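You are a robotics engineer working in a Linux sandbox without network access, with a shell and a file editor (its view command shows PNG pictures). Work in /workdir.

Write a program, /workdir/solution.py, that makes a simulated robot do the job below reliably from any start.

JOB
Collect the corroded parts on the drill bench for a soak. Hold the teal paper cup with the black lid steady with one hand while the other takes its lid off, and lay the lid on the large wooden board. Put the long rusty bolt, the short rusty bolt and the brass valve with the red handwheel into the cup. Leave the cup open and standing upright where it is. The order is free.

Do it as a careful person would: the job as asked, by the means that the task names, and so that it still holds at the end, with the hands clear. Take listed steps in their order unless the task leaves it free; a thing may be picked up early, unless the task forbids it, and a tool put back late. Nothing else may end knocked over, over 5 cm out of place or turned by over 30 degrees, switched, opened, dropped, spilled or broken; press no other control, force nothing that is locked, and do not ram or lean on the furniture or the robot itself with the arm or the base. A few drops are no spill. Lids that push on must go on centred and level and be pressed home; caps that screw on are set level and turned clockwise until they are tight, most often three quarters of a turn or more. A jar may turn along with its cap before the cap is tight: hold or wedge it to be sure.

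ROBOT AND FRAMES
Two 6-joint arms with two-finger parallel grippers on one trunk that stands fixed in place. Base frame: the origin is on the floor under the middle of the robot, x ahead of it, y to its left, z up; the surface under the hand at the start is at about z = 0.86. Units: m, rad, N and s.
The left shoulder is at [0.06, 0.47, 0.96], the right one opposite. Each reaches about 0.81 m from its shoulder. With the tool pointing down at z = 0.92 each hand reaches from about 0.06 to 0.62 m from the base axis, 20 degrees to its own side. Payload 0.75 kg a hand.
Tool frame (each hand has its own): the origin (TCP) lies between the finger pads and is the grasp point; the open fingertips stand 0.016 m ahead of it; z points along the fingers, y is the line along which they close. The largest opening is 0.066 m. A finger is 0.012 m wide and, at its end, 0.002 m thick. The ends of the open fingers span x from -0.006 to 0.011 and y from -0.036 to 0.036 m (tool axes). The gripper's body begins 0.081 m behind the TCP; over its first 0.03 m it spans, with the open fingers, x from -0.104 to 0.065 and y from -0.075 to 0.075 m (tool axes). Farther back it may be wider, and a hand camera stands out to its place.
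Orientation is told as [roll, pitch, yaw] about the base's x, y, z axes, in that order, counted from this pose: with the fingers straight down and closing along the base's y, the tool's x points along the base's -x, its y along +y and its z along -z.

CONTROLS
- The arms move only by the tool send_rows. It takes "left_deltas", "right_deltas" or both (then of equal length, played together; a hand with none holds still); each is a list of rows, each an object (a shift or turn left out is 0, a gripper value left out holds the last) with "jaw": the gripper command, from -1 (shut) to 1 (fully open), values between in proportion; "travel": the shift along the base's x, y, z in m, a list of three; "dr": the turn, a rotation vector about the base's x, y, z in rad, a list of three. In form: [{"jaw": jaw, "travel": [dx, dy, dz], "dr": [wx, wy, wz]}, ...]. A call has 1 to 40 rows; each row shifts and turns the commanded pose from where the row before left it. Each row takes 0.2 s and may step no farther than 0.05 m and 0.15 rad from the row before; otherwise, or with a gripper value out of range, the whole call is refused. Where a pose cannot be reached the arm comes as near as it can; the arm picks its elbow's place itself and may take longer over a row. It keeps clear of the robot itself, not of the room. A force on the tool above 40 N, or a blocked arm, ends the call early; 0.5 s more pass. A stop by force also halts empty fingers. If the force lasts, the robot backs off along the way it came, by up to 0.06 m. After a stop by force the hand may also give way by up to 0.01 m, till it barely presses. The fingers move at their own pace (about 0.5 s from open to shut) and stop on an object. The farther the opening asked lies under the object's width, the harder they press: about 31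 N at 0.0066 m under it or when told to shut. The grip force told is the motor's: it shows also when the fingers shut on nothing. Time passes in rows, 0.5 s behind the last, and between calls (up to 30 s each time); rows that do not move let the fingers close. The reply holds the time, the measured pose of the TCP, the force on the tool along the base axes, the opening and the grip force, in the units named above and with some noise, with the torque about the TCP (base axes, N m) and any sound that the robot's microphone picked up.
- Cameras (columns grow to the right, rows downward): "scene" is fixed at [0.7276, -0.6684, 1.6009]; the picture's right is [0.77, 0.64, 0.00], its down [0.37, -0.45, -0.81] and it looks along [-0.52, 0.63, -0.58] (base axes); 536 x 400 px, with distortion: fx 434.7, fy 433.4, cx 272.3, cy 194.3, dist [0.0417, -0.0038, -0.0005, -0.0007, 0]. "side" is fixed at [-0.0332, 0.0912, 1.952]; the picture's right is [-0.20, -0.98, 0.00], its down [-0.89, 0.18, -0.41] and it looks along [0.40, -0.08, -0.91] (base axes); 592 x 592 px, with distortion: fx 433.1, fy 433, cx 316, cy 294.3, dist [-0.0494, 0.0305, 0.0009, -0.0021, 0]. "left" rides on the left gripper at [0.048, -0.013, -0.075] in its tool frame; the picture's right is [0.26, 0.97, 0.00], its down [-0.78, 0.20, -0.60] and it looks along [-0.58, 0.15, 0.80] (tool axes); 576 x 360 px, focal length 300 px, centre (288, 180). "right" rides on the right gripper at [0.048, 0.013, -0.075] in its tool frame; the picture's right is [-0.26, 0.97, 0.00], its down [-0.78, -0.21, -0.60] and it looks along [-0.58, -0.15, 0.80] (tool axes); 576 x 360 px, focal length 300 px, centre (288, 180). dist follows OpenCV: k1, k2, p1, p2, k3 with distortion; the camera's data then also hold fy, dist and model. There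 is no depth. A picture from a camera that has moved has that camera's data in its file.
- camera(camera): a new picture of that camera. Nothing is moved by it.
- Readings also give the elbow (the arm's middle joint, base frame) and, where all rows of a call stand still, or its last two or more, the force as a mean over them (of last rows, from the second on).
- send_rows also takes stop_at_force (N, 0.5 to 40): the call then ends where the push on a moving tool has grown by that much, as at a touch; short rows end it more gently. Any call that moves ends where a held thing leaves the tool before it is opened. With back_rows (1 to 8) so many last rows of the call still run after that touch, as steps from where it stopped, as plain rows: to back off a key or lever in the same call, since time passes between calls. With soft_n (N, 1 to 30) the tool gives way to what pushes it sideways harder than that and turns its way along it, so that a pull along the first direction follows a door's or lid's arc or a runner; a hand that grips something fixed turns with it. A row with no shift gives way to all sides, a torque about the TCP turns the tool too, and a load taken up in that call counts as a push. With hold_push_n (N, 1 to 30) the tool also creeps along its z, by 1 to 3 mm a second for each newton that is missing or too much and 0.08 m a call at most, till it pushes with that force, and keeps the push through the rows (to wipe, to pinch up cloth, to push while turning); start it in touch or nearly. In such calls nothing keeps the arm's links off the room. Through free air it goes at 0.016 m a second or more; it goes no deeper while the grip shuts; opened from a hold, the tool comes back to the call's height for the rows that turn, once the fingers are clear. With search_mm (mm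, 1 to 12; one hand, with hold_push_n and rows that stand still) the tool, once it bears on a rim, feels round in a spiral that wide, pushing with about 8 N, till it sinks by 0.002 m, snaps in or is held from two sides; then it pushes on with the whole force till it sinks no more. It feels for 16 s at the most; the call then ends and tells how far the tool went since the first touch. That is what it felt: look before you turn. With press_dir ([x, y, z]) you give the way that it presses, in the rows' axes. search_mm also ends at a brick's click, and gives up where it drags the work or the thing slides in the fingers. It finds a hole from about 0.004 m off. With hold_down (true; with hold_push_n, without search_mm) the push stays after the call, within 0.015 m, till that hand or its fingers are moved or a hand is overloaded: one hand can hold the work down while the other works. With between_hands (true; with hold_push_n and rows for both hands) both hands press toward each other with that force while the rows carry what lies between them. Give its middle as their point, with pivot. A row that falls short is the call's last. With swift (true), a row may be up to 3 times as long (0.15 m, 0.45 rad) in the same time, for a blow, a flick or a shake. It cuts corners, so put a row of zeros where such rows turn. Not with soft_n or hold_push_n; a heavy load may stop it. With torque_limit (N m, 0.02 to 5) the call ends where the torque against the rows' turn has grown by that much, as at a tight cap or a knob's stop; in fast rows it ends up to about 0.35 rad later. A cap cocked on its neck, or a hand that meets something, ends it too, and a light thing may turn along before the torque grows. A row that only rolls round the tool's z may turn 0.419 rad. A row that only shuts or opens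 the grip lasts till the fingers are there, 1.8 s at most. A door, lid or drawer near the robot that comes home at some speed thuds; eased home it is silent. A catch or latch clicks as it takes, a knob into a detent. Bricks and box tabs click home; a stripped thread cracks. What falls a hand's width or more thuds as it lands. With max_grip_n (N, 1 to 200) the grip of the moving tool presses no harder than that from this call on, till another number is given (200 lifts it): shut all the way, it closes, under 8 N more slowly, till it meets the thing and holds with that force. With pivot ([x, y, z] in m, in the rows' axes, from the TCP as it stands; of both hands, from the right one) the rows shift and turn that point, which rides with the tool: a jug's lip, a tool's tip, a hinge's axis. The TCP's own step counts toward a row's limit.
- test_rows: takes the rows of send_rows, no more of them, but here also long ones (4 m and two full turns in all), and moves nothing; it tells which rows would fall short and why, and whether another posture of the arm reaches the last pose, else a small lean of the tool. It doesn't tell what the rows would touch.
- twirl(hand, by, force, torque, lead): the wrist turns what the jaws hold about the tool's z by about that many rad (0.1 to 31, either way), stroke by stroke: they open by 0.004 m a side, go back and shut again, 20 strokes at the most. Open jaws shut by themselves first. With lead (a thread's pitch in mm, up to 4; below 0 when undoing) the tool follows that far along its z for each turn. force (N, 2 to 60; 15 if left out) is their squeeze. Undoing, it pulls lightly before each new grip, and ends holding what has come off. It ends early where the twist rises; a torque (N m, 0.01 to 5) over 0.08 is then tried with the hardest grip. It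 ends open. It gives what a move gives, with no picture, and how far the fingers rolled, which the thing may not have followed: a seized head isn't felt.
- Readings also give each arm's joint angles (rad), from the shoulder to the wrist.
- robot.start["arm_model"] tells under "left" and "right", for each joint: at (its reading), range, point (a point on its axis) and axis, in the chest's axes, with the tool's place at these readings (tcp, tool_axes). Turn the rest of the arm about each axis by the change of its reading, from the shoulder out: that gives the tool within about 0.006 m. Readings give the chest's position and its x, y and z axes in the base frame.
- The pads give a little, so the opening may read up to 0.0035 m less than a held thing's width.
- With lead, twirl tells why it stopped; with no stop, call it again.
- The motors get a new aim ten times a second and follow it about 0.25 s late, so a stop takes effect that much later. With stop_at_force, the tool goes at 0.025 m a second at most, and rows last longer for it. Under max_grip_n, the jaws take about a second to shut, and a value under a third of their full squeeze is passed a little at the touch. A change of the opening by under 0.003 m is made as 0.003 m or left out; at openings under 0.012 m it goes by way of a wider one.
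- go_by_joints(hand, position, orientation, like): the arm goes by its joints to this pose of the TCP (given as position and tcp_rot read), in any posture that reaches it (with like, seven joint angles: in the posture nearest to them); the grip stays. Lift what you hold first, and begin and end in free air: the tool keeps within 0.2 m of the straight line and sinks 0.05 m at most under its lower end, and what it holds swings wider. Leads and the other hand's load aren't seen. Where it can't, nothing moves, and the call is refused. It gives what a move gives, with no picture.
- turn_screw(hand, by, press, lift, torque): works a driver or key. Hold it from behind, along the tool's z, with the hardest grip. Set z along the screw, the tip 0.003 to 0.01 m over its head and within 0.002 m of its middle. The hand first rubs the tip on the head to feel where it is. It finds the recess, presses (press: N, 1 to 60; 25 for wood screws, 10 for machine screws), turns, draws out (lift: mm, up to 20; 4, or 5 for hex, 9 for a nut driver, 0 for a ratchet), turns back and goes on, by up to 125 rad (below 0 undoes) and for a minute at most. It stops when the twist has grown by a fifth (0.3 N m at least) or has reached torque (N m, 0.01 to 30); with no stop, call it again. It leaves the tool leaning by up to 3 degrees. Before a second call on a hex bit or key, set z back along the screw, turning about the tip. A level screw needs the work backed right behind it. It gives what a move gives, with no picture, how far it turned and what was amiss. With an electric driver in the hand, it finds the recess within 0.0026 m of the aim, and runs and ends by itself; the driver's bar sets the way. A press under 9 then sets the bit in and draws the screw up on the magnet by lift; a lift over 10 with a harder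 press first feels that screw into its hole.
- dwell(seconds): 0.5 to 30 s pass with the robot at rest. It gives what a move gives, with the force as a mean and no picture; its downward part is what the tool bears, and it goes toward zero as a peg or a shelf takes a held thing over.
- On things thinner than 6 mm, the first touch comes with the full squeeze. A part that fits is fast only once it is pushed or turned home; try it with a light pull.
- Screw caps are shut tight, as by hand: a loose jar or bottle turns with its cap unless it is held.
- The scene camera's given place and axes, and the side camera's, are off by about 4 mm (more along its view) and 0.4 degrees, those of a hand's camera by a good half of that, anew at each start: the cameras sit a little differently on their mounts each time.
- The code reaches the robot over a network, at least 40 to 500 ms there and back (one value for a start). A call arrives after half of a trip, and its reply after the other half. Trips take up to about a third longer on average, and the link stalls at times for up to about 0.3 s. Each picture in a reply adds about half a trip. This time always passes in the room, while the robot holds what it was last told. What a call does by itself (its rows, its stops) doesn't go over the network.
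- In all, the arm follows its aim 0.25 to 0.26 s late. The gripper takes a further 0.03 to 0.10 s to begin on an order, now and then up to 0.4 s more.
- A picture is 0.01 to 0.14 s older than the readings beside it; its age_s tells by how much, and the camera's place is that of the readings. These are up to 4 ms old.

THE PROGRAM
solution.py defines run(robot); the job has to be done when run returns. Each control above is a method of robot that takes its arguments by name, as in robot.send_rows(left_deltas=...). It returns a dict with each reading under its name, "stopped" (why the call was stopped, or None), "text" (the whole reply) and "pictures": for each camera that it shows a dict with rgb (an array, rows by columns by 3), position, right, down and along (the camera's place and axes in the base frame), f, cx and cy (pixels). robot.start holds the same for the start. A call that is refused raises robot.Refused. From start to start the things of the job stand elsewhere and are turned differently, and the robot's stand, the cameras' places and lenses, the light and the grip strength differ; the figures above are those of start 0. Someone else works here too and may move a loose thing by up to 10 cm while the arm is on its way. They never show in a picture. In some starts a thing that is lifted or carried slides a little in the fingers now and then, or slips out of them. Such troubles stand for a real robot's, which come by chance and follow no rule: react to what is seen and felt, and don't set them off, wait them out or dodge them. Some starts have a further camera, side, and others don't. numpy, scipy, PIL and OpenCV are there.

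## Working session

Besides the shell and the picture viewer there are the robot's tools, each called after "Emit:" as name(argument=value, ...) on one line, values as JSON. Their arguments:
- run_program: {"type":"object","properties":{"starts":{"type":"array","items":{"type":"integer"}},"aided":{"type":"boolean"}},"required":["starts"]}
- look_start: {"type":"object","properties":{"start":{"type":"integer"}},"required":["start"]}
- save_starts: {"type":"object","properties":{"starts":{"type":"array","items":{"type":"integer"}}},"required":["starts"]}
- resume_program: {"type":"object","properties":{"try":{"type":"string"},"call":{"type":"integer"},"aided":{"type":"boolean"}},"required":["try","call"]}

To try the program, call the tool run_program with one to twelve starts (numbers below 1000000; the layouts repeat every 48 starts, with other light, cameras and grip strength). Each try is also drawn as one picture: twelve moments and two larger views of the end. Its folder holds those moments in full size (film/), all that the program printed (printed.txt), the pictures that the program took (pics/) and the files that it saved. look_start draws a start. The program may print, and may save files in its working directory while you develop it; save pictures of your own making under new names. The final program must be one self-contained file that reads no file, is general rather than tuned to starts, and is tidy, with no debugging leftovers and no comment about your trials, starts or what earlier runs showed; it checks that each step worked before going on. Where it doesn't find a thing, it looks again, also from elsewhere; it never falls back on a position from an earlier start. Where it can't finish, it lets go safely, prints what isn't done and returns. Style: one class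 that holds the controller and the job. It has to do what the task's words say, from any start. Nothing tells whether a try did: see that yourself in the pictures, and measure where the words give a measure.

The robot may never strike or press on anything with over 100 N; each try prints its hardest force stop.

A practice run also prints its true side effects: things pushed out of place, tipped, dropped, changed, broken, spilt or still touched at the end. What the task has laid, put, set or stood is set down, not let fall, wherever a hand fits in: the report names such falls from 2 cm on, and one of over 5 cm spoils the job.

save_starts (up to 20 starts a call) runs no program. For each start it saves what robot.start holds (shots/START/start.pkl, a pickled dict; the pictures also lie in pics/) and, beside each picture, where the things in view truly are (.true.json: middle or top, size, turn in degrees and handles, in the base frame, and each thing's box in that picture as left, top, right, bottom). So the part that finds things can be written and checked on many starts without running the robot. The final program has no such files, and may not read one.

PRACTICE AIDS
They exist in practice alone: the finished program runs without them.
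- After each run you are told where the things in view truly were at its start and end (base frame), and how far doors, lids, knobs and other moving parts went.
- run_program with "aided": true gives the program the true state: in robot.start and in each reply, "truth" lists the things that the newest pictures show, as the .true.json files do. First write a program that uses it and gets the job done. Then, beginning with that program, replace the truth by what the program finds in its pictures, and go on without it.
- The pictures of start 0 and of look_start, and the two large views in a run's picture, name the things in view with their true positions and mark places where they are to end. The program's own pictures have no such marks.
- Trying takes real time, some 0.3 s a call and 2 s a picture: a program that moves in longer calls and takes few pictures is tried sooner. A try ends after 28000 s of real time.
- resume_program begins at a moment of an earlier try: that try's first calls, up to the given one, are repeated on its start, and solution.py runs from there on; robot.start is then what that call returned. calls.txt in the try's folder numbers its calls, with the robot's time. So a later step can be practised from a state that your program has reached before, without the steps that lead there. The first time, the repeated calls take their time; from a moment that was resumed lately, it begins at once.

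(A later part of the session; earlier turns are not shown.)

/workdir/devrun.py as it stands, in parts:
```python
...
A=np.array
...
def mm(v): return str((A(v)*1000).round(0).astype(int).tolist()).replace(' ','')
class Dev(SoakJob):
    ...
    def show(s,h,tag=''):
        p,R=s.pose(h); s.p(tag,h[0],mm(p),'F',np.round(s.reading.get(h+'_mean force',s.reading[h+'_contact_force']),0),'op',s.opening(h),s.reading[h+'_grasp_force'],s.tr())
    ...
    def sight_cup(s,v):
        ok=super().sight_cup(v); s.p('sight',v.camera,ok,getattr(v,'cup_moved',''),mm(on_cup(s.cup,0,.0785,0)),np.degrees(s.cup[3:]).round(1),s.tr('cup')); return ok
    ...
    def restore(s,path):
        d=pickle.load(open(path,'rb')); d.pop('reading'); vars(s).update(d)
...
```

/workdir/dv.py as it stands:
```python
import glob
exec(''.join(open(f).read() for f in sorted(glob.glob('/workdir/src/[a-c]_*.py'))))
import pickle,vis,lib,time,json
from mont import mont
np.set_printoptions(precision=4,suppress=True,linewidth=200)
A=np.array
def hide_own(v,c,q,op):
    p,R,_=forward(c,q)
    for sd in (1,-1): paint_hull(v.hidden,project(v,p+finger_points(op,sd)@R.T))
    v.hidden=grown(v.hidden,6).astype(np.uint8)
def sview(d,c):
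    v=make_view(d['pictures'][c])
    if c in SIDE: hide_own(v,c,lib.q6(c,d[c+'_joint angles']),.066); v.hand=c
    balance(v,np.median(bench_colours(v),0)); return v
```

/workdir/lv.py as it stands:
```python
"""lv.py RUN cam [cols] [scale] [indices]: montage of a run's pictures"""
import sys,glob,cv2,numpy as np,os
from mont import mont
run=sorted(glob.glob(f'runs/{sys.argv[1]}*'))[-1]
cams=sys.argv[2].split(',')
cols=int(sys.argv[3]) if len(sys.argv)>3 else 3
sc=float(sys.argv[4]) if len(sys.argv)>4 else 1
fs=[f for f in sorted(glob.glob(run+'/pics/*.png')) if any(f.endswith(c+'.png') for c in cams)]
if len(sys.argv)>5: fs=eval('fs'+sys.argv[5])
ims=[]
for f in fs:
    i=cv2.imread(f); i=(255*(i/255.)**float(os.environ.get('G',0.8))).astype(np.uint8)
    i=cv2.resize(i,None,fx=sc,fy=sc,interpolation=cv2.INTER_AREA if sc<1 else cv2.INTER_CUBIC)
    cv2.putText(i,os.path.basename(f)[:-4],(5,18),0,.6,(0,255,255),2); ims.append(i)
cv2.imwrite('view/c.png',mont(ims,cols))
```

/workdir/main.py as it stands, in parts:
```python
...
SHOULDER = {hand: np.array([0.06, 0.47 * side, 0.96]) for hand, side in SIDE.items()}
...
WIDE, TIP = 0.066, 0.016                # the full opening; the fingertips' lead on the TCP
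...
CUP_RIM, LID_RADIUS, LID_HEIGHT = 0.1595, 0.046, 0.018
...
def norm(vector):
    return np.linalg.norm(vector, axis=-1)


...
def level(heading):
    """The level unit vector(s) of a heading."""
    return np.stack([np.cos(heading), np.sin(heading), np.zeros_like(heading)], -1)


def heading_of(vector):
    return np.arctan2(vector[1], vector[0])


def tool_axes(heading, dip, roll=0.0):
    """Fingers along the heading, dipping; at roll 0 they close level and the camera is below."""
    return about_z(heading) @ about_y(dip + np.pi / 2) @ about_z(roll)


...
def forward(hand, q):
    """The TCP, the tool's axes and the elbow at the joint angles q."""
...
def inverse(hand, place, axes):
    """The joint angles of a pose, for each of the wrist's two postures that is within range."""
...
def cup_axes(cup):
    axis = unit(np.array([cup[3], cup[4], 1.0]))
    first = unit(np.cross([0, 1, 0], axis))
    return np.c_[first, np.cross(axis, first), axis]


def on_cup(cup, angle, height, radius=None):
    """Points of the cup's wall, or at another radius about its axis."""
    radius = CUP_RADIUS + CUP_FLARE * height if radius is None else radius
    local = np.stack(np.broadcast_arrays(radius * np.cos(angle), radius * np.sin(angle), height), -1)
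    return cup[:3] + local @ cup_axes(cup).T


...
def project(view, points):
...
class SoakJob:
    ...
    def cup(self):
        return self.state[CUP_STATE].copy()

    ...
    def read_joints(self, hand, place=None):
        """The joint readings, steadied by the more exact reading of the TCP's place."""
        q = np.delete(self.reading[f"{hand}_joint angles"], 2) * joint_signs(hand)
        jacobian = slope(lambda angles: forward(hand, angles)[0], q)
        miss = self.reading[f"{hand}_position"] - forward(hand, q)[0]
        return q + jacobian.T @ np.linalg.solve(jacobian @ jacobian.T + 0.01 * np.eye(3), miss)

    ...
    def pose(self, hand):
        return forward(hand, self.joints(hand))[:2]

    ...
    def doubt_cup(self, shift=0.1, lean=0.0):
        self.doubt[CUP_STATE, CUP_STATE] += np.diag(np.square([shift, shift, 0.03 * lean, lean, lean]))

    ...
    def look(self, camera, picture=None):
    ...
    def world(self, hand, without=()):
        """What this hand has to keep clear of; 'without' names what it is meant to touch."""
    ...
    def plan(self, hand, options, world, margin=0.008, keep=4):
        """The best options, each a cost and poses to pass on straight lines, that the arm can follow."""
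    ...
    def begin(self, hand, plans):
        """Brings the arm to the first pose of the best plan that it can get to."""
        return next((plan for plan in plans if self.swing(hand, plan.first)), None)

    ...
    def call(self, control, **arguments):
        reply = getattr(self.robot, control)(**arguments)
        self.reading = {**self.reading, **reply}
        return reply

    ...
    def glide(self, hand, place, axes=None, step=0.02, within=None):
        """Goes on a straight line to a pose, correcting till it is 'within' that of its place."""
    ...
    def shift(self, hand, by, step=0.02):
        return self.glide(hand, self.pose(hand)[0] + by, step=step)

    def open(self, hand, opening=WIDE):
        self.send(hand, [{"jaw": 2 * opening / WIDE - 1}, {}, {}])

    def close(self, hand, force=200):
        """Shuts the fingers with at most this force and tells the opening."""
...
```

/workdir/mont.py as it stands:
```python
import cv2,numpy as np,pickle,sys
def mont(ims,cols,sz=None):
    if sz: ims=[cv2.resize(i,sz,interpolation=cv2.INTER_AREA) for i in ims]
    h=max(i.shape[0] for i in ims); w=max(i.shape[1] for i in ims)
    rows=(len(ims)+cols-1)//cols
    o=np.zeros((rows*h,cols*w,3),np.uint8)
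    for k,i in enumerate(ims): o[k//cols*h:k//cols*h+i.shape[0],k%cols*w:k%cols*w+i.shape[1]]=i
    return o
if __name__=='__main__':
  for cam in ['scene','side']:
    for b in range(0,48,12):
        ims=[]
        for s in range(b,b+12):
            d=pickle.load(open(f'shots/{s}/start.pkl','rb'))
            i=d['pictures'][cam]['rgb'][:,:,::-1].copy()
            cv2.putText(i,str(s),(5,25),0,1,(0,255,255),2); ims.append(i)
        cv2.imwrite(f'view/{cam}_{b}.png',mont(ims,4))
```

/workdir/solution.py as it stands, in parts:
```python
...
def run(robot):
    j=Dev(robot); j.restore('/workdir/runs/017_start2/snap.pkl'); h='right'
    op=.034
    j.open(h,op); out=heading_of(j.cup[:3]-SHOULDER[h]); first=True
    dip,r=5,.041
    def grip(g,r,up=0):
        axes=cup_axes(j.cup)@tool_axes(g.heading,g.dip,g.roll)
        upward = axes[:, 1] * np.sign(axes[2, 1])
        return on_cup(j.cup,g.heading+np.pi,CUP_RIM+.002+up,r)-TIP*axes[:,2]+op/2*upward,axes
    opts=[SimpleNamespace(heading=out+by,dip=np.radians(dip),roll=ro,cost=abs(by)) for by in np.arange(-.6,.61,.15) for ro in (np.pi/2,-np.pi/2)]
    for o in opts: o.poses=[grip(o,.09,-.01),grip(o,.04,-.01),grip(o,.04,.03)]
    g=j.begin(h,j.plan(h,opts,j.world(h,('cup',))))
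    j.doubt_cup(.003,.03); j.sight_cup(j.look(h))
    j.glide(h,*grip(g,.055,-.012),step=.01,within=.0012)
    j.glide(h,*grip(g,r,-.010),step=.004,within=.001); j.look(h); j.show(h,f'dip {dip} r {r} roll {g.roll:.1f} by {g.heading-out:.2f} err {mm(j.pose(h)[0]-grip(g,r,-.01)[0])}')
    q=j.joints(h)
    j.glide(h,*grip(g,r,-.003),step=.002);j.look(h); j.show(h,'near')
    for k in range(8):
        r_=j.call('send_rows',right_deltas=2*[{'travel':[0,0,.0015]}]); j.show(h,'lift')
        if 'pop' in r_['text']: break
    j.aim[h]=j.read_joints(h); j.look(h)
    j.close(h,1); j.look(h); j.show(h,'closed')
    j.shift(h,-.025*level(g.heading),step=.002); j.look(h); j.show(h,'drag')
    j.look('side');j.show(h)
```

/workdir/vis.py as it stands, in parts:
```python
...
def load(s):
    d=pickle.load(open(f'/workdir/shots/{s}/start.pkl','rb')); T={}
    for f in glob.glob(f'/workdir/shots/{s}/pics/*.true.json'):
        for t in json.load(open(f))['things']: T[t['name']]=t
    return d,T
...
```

View /workdir/view/c.png

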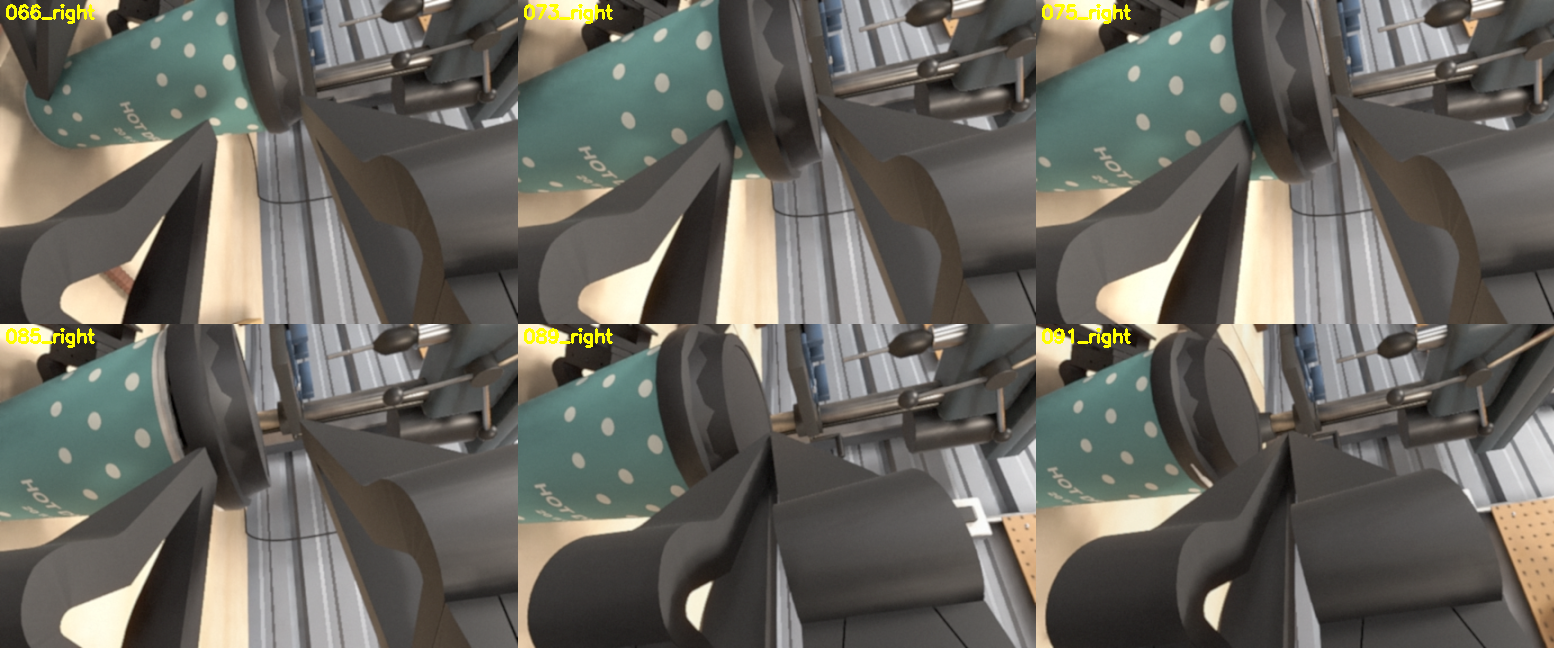

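```bash
cd /workdir; python - <<'E'
s=open('solution.py').read()
s=s[:s.index("    j.aim[h]=j.read_joints(h); j.look(h)")]
s+='''    j.aim[h]=j.aim[h]
    for k in range(10):
        r_=j.call('send_rows',right_deltas=2*[{'travel':(-.0015*level(g.heading)).tolist()}]); j.show(h,'drag')
        if k%3==0: j.look(h)
    j.look('side');j.show(h)
'''
open('solution.py','w').write(s)
E
```

```text
(no output)
```

Emit:
resume_program(try="017_start2", call=49, aided=true)

```text
start 2: the program ran to its end; ended at 104 s after 35 calls; force stops 0; side effects: coffee cup is still touched; picture: runs/022_start2/film.png
truly, at the start (base frame, m): paper coffee cup middle [0.338, 0.06, 0.941], turned 4.0 degrees; long rusty bolt middle [0.328, -0.134, 0.868], turned 96.0 degrees; short rusty bolt middle [0.433, -0.069, 0.868], turned 150.0 degrees; tarnished brass valve middle [0.464, -0.221, 0.888], turned -88.0 degrees; drill vise screw middle [0.453, 0.355, 1.07], turned to -0.0 degrees (shut 0.0, open 2520.0); drill vise jaw middle [0.53, 0.355, 1.069], slid to -0.0 (shut 0.0, open 0.028); drill press switch middle [0.52, 0.355, 1.331], turned to -0.0 degrees (shut 0.0, open 50.0); drill press chuck middle [0.585, 0.355, 1.212], turned to 0.0 degrees (shut 0.0, open 360.0); drill press table middle [0.59, 0.355, 1.041], slid to 0.06 (shut 0.0, open 0.08); drill press quill middle [0.585, 0.355, 1.303], slid to -0.0 (shut 0.0, open 0.07); pine block middle [0.55, -0.37, 0.875], turned 0.0 degrees; drill press feed lever middle [0.62, 0.269, 1.33], turned to -0.0 degrees (shut 0.0, open 160.0); cup lid middle [0.338, 0.06, 1.032], turned 4.0 degrees
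truly, at the end (base frame, m): paper coffee cup middle [0.339, 0.057, 0.942], turned 3.0 degrees; long rusty bolt middle [0.328, -0.134, 0.868], turned 96.0 degrees; short rusty bolt middle [0.433, -0.069, 0.868], turned 150.0 degrees; tarnished brass valve middle [0.464, -0.221, 0.888], turned -88.0 degrees; cup lid middle [0.341, 0.057, 1.034], turned 3.0 degrees; spring clamp handle middle [0.33, -0.205, 0.712], turned to -0.2 degrees (shut -28.0, open 14.0); spring clamp middle [0.296, -0.205, 0.711], turned 0.0 degrees; drill vise screw middle [0.453, 0.355, 1.07], turned to -0.0 degrees (shut 0.0, open 2520.0); drill vise jaw middle [0.53, 0.355, 1.069], slid to -0.0 (shut 0.0, open 0.028); drill press table middle [0.59, 0.355, 1.041], slid to 0.06 (shut 0.0, open 0.08); oak board middle [0.65, -0.2, 0.875], turned 0.0 degrees; spring clamp middle [0.296, -0.33, 0.711], turned 0.0 degrees
truly, parts that move: drill vise screw turns from 0 (shut) to 2520 (open) degrees: -0 at the start, -0 to -0 on the way, -0 at the end; drill vise jaw slides from 0 (shut) to 28 (open) mm: -0 at the start, -0 to -0 on the way, -0 at the end; drill press switch turns from 0 (shut) to 50 (open) degrees: -0 at the start, -0 to -0 on the way, -0 at the end; drill press chuck turns from 0 (shut) to 360 (open) degrees: 0 at the start, 0 to 0 on the way, 0 at the end; drill press table slides from 0 (shut) to 80 (open) mm: 60 at the start, 60 to 60 on the way, 60 at the end; drill press quill slides from 0 (shut) to 70 (open) mm: -0 at the start, -0 to -0 on the way, -0 at the end; drill press feed lever turns from 0 (shut) to 160 (open) degrees: -0 at the start, -0 to -0 on the way, -0 at the end; spring clamp handle turns from -28 (shut) to 14 (open) degrees: -0.2 at the start,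 -0.2 to -0.2 on the way, -0.2 at the end
```

```bash
cd /workdir; cat runs/022*/log.txt | cut -c1-220
```

```text
 53    74 sight right True False [336,55,940] [0.2 0.3] cup[338,57,941]y3t0
 60    82 dip 5 r 0.041 roll 1.6 by 0.00 err [0,0,0] r [311,6,1032] F [2. 2. 3.] op 0.0341 0.3 cup[339,57,941]y3t1 lid[340,58,1032]y3t1
 62    84 near r [311,6,1034] F [2. 2. 3.] op 0.0341 0.3 cup[339,57,942]y3t1 lid[340,58,1032]y3t1
 63    86 lift r [312,7,1037] F [2. 2. 3.] op 0.0341 0.6 cup[339,58,942]y3t1 lid[340,59,1033]y3t1
 64    87 lift r [312,6,1041] F [2. 2. 3.] op 0.034 0.1 cup[339,58,942]y3t1 lid[340,59,1033]y3t1
 65    88 lift r [312,7,1043] F [2. 2. 3.] op 0.0341 0.8 cup[339,58,942]y3t2 lid[340,60,1033]y3t2
 66    89 lift r [312,6,1045] F [2. 2. 3.] op 0.0341 0.2 cup[339,58,942]y3t1 lid[340,60,1033]y3t1
 67    90 lift r [312,6,1045] F [2. 2. 3.] op 0.0343 0.1 cup[339,58,942]y3t1 lid[340,59,1033]y3t2
 68    91 lift r [312,6,1045] F [2. 2. 3.] op 0.0344 1.2 cup[339,57,942]y3t1 lid[341,60,1033]y3t2
 69    92 NOTE send_rows None ['heard: pop']
 69    92 lift r [313,7,1056] F [2. 2. 3.] op 0.034 0.0 cup[339,57,942]y3t1 lid[341,61,1038]y3t10
 70    93 drag r [313,6,1059] F [2. 2. 3.] op 0.034 0.1 cup[339,57,942]y3t1 lid[341,61,1038]y3t12
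 72    94 drag r [312,4,1063] F [2. 2. 3.] op 0.034 0.0 cup[339,57,942]y3t1 lid[341,61,1040]y3t15
 73    96 drag r [310,1,1061] F [2. 2. 3.] op 0.034 0.0 cup[339,57,942]y3t1 lid[341,58,1034]y3t1
 74    97 drag r [309,-1,1063] F [2. 2. 3.] op 0.034 0.0 cup[339,57,942]y3t1 lid[341,58,1034]y3t1
 76    98 drag r [308,-4,1061] F [2. 2. 3.] op 0.034 0.0 cup[339,57,942]y3t1 lid[341,58,1034]y3t1
 77    99 drag r [306,-7,1061] F [2. 2. 3.] op 0.034 0.0 cup[339,57,942]y3t1 lid[341,58,1034]y3t1
 78   100 drag r [305,-10,1063] F [2. 2. 3.] op 0.034 0.1 cup[339,57,942]y3t1 lid[341,58,1034]y3t1
 80   102 drag r [304,-12,1063] F [2. 2. 3.] op 0.034 0.1 cup[339,57,942]y3t1 lid[341,58,1034]y3t1
 81   103 drag r [302,-15,1064] F [2. 2. 3.] op 0.034 0.0 cup[339,57,942]y3t1 lid[341,58,1034]y3t1
 82   104 drag r [301,-17,1064] F [2. 2. 3.] op 0.034 0.0 cup[339,57,942]y3t1 lid[341,58,1034]y3t1
 84   104  r [301,-17,1064] F [2. 2. 3.] op 0.034 0.0 cup[339,57,942]y3t1 lid[341,57,1034]y3t1
```

```bash
cd /workdir; cat > solution.py <<'E'
import sys; sys.path.insert(0,'/workdir')
from devrun import *
def run(robot):
    j=Dev(robot); j.restore('/workdir/runs/017_start2/snap.pkl'); h='right'
    op=.034
    j.open(h,op); out=heading_of(j.cup[:3]-SHOULDER[h]); first=True
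    dip,r=12,.041
    def grip(g,r,up=0):
        axes=cup_axes(j.cup)@tool_axes(g.heading,g.dip,g.roll)
        upward = axes[:, 1] * np.sign(axes[2, 1])
        return on_cup(j.cup,g.heading+np.pi,CUP_RIM+.002+up,r)-TIP*axes[:,2]+op/2*upward,axes
    def nudge(by):
        p,R,_=forward(h,j.aim[h]); j.aim[h]=min(inverse(h,p+2*A(by),R),key=lambda q:norm(q-j.aim[h]))
        return j.call('send_rows',right_deltas=2*[{'travel':list(by)}])
    opts=[SimpleNamespace(heading=out+by,dip=np.radians(dip),roll=ro,cost=abs(by+.2)) for by in np.arange(-.6,.61,.15) for ro in (np.pi/2,-np.pi/2)]
    for o in opts: o.poses=[grip(o,.09,-.01),grip(o,.04,-.01),grip(o,.04,.012),grip(o,-.005,.008)]
    g=j.begin(h,j.plan(h,opts,j.world(h,('cup',))))
    j.doubt_cup(.003,.03); j.sight_cup(j.look(h))
    j.glide(h,*grip(g,.055,-.012),step=.01,within=.0012)
    j.glide(h,*grip(g,r,-.010),step=.004,within=.001); j.show(h,f'dip {dip} r {r} roll {g.roll:.1f} by {g.heading-out:.2f} err {mm(j.pose(h)[0]-grip(g,r,-.01)[0])}')
    j.glide(h,*grip(g,r,-.001),step=.002); j.show(h,'near')
    for k in range(10):
        r_=nudge([0,0,.0015]); j.show(h,'lift')
        if 'pop' in r_['text']: break
    j.look(h)
    for r in (.033,.025,.015,.005,-.005):
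        j.glide(h,*grip(g,r,.007),step=.002); j.show(h,f'scoop {r} err {mm(j.pose(h)[0]-grip(g,r,.007)[0])}'); j.look(h)
    j.close(h,8); j.show(h,'closed'); j.look(h)
    j.shift(h,[0,0,.04],step=.004); j.look(h); j.show(h,'lift')
    j.call('dwell',seconds=15); j.show(h,'dwell')
    j.look('side');j.show(h)
E
```

```text
(no output)
```

Emit:
resume_program(try="017_start2", call=49, aided=true)

```text
start 2: the program ran to its end; ended at 123 s after 34 calls; force stops 0; side effects: coffee cup is still touched; coffee cup/cap is still touched; picture: runs/023_start2/film.png
truly, at the start (base frame, m): paper coffee cup middle [0.338, 0.06, 0.941], turned 4.0 degrees; long rusty bolt middle [0.328, -0.134, 0.868], turned 96.0 degrees; short rusty bolt middle [0.433, -0.069, 0.868], turned 150.0 degrees; tarnished brass valve middle [0.464, -0.221, 0.888], turned -88.0 degrees; drill vise screw middle [0.453, 0.355, 1.07], turned to -0.0 degrees (shut 0.0, open 2520.0); drill vise jaw middle [0.53, 0.355, 1.069], slid to -0.0 (shut 0.0, open 0.028); drill press switch middle [0.52, 0.355, 1.331], turned to -0.0 degrees (shut 0.0, open 50.0); drill press chuck middle [0.585, 0.355, 1.212], turned to 0.0 degrees (shut 0.0, open 360.0); drill press table middle [0.59, 0.355, 1.041], slid to 0.06 (shut 0.0, open 0.08); drill press quill middle [0.585, 0.355, 1.303], slid to -0.0 (shut 0.0, open 0.07); pine block middle [0.55, -0.37, 0.875], turned 0.0 degrees; drill press feed lever middle [0.62, 0.269, 1.33], turned to -0.0 degrees (shut 0.0, open 160.0); cup lid middle [0.338, 0.06, 1.032], turned 4.0 degrees
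truly, at the end (base frame, m): paper coffee cup middle [0.342, 0.06, 0.943], turned 2.0 degrees; long rusty bolt middle [0.328, -0.134, 0.868], turned 96.0 degrees; short rusty bolt middle [0.433, -0.069, 0.868], turned 150.0 degrees; tarnished brass valve middle [0.464, -0.221, 0.888], turned -88.0 degrees; cup lid middle [0.369, 0.087, 1.08], turned 10.0 degrees; drill vise screw middle [0.453, 0.355, 1.07], turned to -0.0 degrees (shut 0.0, open 2520.0); spring clamp handle middle [0.33, -0.205, 0.712], turned to -0.2 degrees (shut -28.0, open 14.0); spring clamp middle [0.296, -0.205, 0.711], turned 0.0 degrees; drill vise jaw middle [0.53, 0.355, 1.069], slid to -0.0 (shut 0.0, open 0.028); drill press table middle [0.59, 0.355, 1.041], slid to 0.06 (shut 0.0, open 0.08); drill press chuck middle [0.585, 0.355, 1.212], turned to 0.0 degrees (shut 0.0, open 360.0); oak board middle [0.65, -0.2, 0.875], turned 0.0 degrees; drill press switch middle [0.52, 0.355, 1.331], turned to -0.0 degrees (shut 0.0, open 50.0); drill press feed lever middle [0.62, 0.269, 1.33], turned to -0.0 degrees (shut 0.0, open 160.0); spring clamp middle [0.296, -0.33, 0.711], turned 0.0 degrees; drill press quill middle [0.585, 0.355, 1.303], slid to -0.0 (shut 0.0, open 0.07)
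truly, parts that move: drill vise screw turns from 0 (shut) to 2520 (open) degrees: -0 at the start, -0 to -0 on the way, -0 at the end; drill vise jaw slides from 0 (shut) to 28 (open) mm: -0 at the start, -0 to -0 on the way, -0 at the end; drill press switch turns from 0 (shut) to 50 (open) degrees: -0 at the start, -0 to -0 on the way, -0 at the end; drill press chuck turns from 0 (shut) to 360 (open) degrees: 0 at the start, 0 to 0 on the way, 0 at the end; drill press table slides from 0 (shut) to 80 (open) mm: 60 at the start, 60 to 60 on the way, 60 at the end; drill press quill slides from 0 (shut) to 70 (open) mm: -0 at the start, -0 to -0 on the way, -0 at the end; drill press feed lever turns from 0 (shut) to 160 (open) degrees: -0 at the start, -0 to -0 on the way, -0 at the end; spring clamp handle turns from -28 (shut) to 14 (open) degrees: -0.2 at the start, -0.2 to -0.2 on the way, -0.2 at the end
```

```bash
cd /workdir; cat runs/023*/log.txt | cut -c1-220; python lv.py 023 right 3 0.9 '[0:9]'
```

```text
 54    73 sight right True False [336,56,941] [0.1 0.6] cup[338,57,941]y3t0
 58    80 dip 12 r 0.041 roll -1.6 by -0.15 err [0,0,0] r [305,14,1034] F [2. 2. 3.] op 0.034 0.5 cup[339,58,942]y3t1 lid[341,60,1033]y3t1
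 59    82 near r [303,15,1037] F [2. 2. 3.] op 0.0341 0.4 cup[340,58,942]y3t1 lid[341,59,1033]y3t1
 60    83 lift r [303,15,1040] F [2. 2. 3.] op 0.034 0.1 cup[340,58,942]y3t1 lid[341,59,1033]y3t1
 61    84 lift r [303,15,1044] F [2. 2. 3.] op 0.0341 0.1 cup[340,58,942]y3t1 lid[341,60,1033]y3t1
 62    85 lift r [304,16,1046] F [2. 2. 3.] op 0.0341 0.2 cup[340,58,942]y3t2 lid[341,60,1033]y3t2
 63    86 lift r [304,16,1047] F [2. 2. 3.] op 0.0342 0.8 cup[340,58,942]y3t2 lid[341,60,1033]y3t2
 64    87 lift r [303,17,1047] F [2. 2. 3.] op 0.0344 1.1 cup[340,58,942]y3t2 lid[341,60,1033]y3t2
 65    88 NOTE send_rows None ['heard: pop']
 65    88 lift r [304,16,1056] F [2. 2. 3.] op 0.034 0.1 cup[340,58,942]y3t2 lid[342,61,1037]y3t9
 67    90 scoop 0.033 err [-1,1,1] r [309,22,1052] F [2. 2. 3.] op 0.034 0.0 cup[340,58,942]y3t2 lid[346,65,1034]y4t8
 69    92 scoop 0.025 err [-1,0,-1] r [314,28,1049] F [2. 2. 3.] op 0.034 0.0 cup[340,57,942]y3t2 lid[347,67,1034]y4t7
 71    95 scoop 0.015 err [0,-1,1] r [321,35,1052] F [2. 2. 3.] op 0.034 0.0 cup[340,58,942]y3t2 lid[351,70,1034]y6t9
 73    97 scoop 0.005 err [0,1,3] r [327,45,1054] F [2. 2. 3.] op 0.0337 0.0 cup[341,59,942]y3t3 lid[355,75,1035]y6t13
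 75    99 scoop -0.005 err [0,0,5] r [333,52,1056] F [2. 2. 3.] op 0.0333 0.0 cup[344,63,943]y3t6 lid[364,83,1035]y9t18
 78   103 closed r [334,53,1048] F [-4. -9.  1.] op 0.0155 8.6 cup[343,61,943]y3t5 lid[368,86,1038]y10t12
 81   107 lift r [337,53,1083] F [-4. -9.  1.] op 0.0155 8.1 cup[343,61,943]y3t5 lid[370,86,1072]y10t13
 82   123 dwell r [335,54,1091] F [ 2.  6. -4.] op 0.0155 8.3 cup[342,60,943]y2t5 lid[369,87,1080]y10t12
 83   123  r [335,54,1091] F [ 2.  6. -4.] op 0.0155 8.3 cup[342,60,943]y2t5 lid[369,87,1080]y10t12
```

View /workdir/view/c.png

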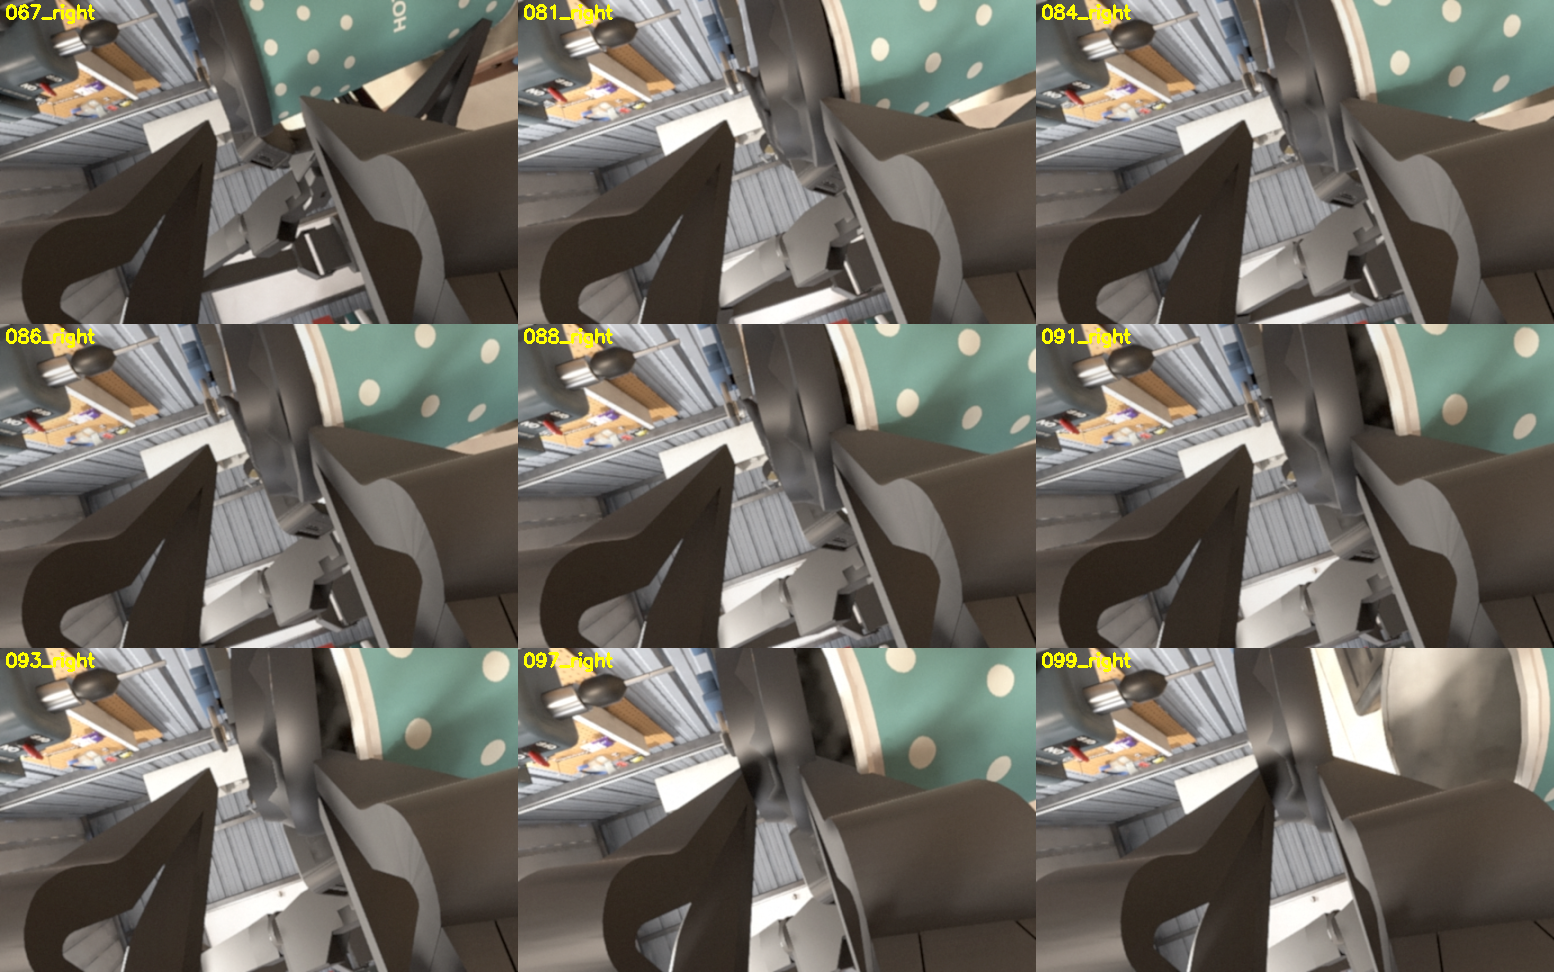

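```bash
cd /workdir; python - <<'E'
import json,glob,re
from collections import Counter
for s in range(48):
    d={}
    for f in glob.glob(f'shots/{s}/pics/*.true.json'):
        for t in json.load(open(f))['things']: d[t['name']]=t
    print(s,{k:(d[k]['centre'],d[k]['size'],d[k]['yaw']) for k in d if 'board' in k or 'block' in k}, [k for k in d if not re.search('drill|bolt|valve|cup|board|block|clamp',k)])
E
```

```text
0 {'pine block': ([0.59, -0.4, 0.875], [0.09, 0.06, 0.03], 0.0)} ['table crank']
1 {'pine block': ([0.5, -0.326, 0.875], [0.09, 0.06, 0.03], 0.0)} []
2 {'pine block': ([0.55, -0.37, 0.875], [0.09, 0.06, 0.03], 0.0)} []
3 {} ['table crank']
4 {'pine block': ([0.499, -0.4, 0.875], [0.09, 0.06, 0.03], 0.0)} ['table crank']
5 {'pine block': ([0.5, -0.297, 0.875], [0.09, 0.06, 0.03], 0.0)} []
6 {'pine block': ([0.55, -0.331, 0.875], [0.09, 0.06, 0.03], 0.0)} []
7 {} ['table crank']
8 {'pine block': ([0.5, -0.468, 0.875], [0.09, 0.06, 0.03], 0.0)} ['table crank']
9 {'pine block': ([0.519, -0.3, 0.875], [0.09, 0.06, 0.03], 0.0)} []
10 {'pine block': ([0.55, -0.311, 0.875], [0.09, 0.06, 0.03], 0.0)} []
11 {} []
12 {'pine block': ([0.5, -0.469, 0.875], [0.09, 0.06, 0.03], 0.0)} ['table crank']
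13 {} ['table crank']
14 {'pine block': ([0.5, -0.347, 0.875], [0.09, 0.06, 0.03], 0.0)} ['table crank']
15 {} ['table crank']
16 {} ['table crank']
17 {} ['table crank']
18 {} ['table crank']
19 {} ['table crank']
20 {'pine block': ([0.5, -0.41, 0.875], [0.09, 0.06, 0.03], 0.0)} ['table crank']
21 {'pine block': ([0.55, -0.311, 0.875], [0.09, 0.06, 0.03], 0.0)} ['table crank']
22 {'pine block': ([0.55, -0.285, 0.875], [0.09, 0.06, 0.03], 0.0)} ['table crank']
23 {'pine block': ([0.55, -0.297, 0.875], [0.09, 0.06, 0.03], 0.0)} ['table crank']
24 {'pine block': ([0.5, -0.271, 0.875], [0.09, 0.06, 0.03], 0.0)} ['table crank']
25 {'pine block': ([0.5, -0.412, 0.875], [0.09, 0.06, 0.03], 0.0)} ['table crank']
26 {'pine block': ([0.5, -0.308, 0.875], [0.09, 0.06, 0.03], 0.0)} ['table crank']
27 {'pine block': ([0.5, -0.381, 0.875], [0.09, 0.06, 0.03], 0.0)} ['table crank']
28 {} ['table crank']
29 {'pine block': ([0.5, -0.311, 0.875], [0.09, 0.06, 0.03], 0.0)} ['table crank']
30 {} ['table crank']
31 {'pine block': ([0.55, -0.332, 0.875], [0.09, 0.06, 0.03], 0.0)} ['table crank']
32 {'pine block': ([0.5, -0.185, 0.875], [0.09, 0.06, 0.03], 0.0)} []
33 {'pine block': ([0.55, -0.326, 0.875], [0.09, 0.06, 0.03], 0.0)} []
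34 {'pine block': ([0.5, -0.409, 0.875], [0.09, 0.06, 0.03], 0.0)} ['table crank']
35 {'pine block': ([0.55, -0.373, 0.875], [0.09, 0.06, 0.03], 0.0)} []
36 {} []
37 {} []
38 {'pine block': ([0.545, -0.35, 0.875], [0.09, 0.06, 0.03], 0.0)} ['table crank']
39 {} []
40 {} ['table crank']
41 {'pine block': ([0.5, -0.372, 0.875], [0.09, 0.06, 0.03], 0.0)} ['table crank']
42 {} ['table crank']
43 {} ['table crank']
44 {'pine block': ([0.5, -0.313, 0.875], [0.09, 0.06, 0.03], 0.0)} []
45 {} ['table crank']
46 {'pine block': ([0.5, -0.343, 0.875], [0.09, 0.06, 0.03], 0.0)} ['table crank']
47 {'pine block': ([0.5, -0.299, 0.875], [0.09, 0.06, 0.03], 0.0)} ['table crank']
```

```bash
cd /workdir; cat > t14.py <<'E'
from dv import *
import sys
cam=sys.argv[1]
xs=np.arange(.88,.2,-.004); ys=np.arange(.6,-.6,-.004)
G=np.stack(np.broadcast_arrays(xs[:,None],ys[None,:],.875),-1)
ims=[]
for s in range(48):
    d,tr=vis.load(s); v=sview(d,cam); p=project(v,G).astype(np.float32)
    im=cv2.remap(v.rgb,p[...,0],p[...,1],cv2.INTER_LINEAR).astype(np.uint8)[...,::-1].copy()
    cv2.putText(im,str(s),(3,15),0,.5,(0,255,255),1); ims.append(im)
cv2.imwrite('view/c.png',mont(ims,6))
E
python t14.py side
```

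```text
(no output)
```

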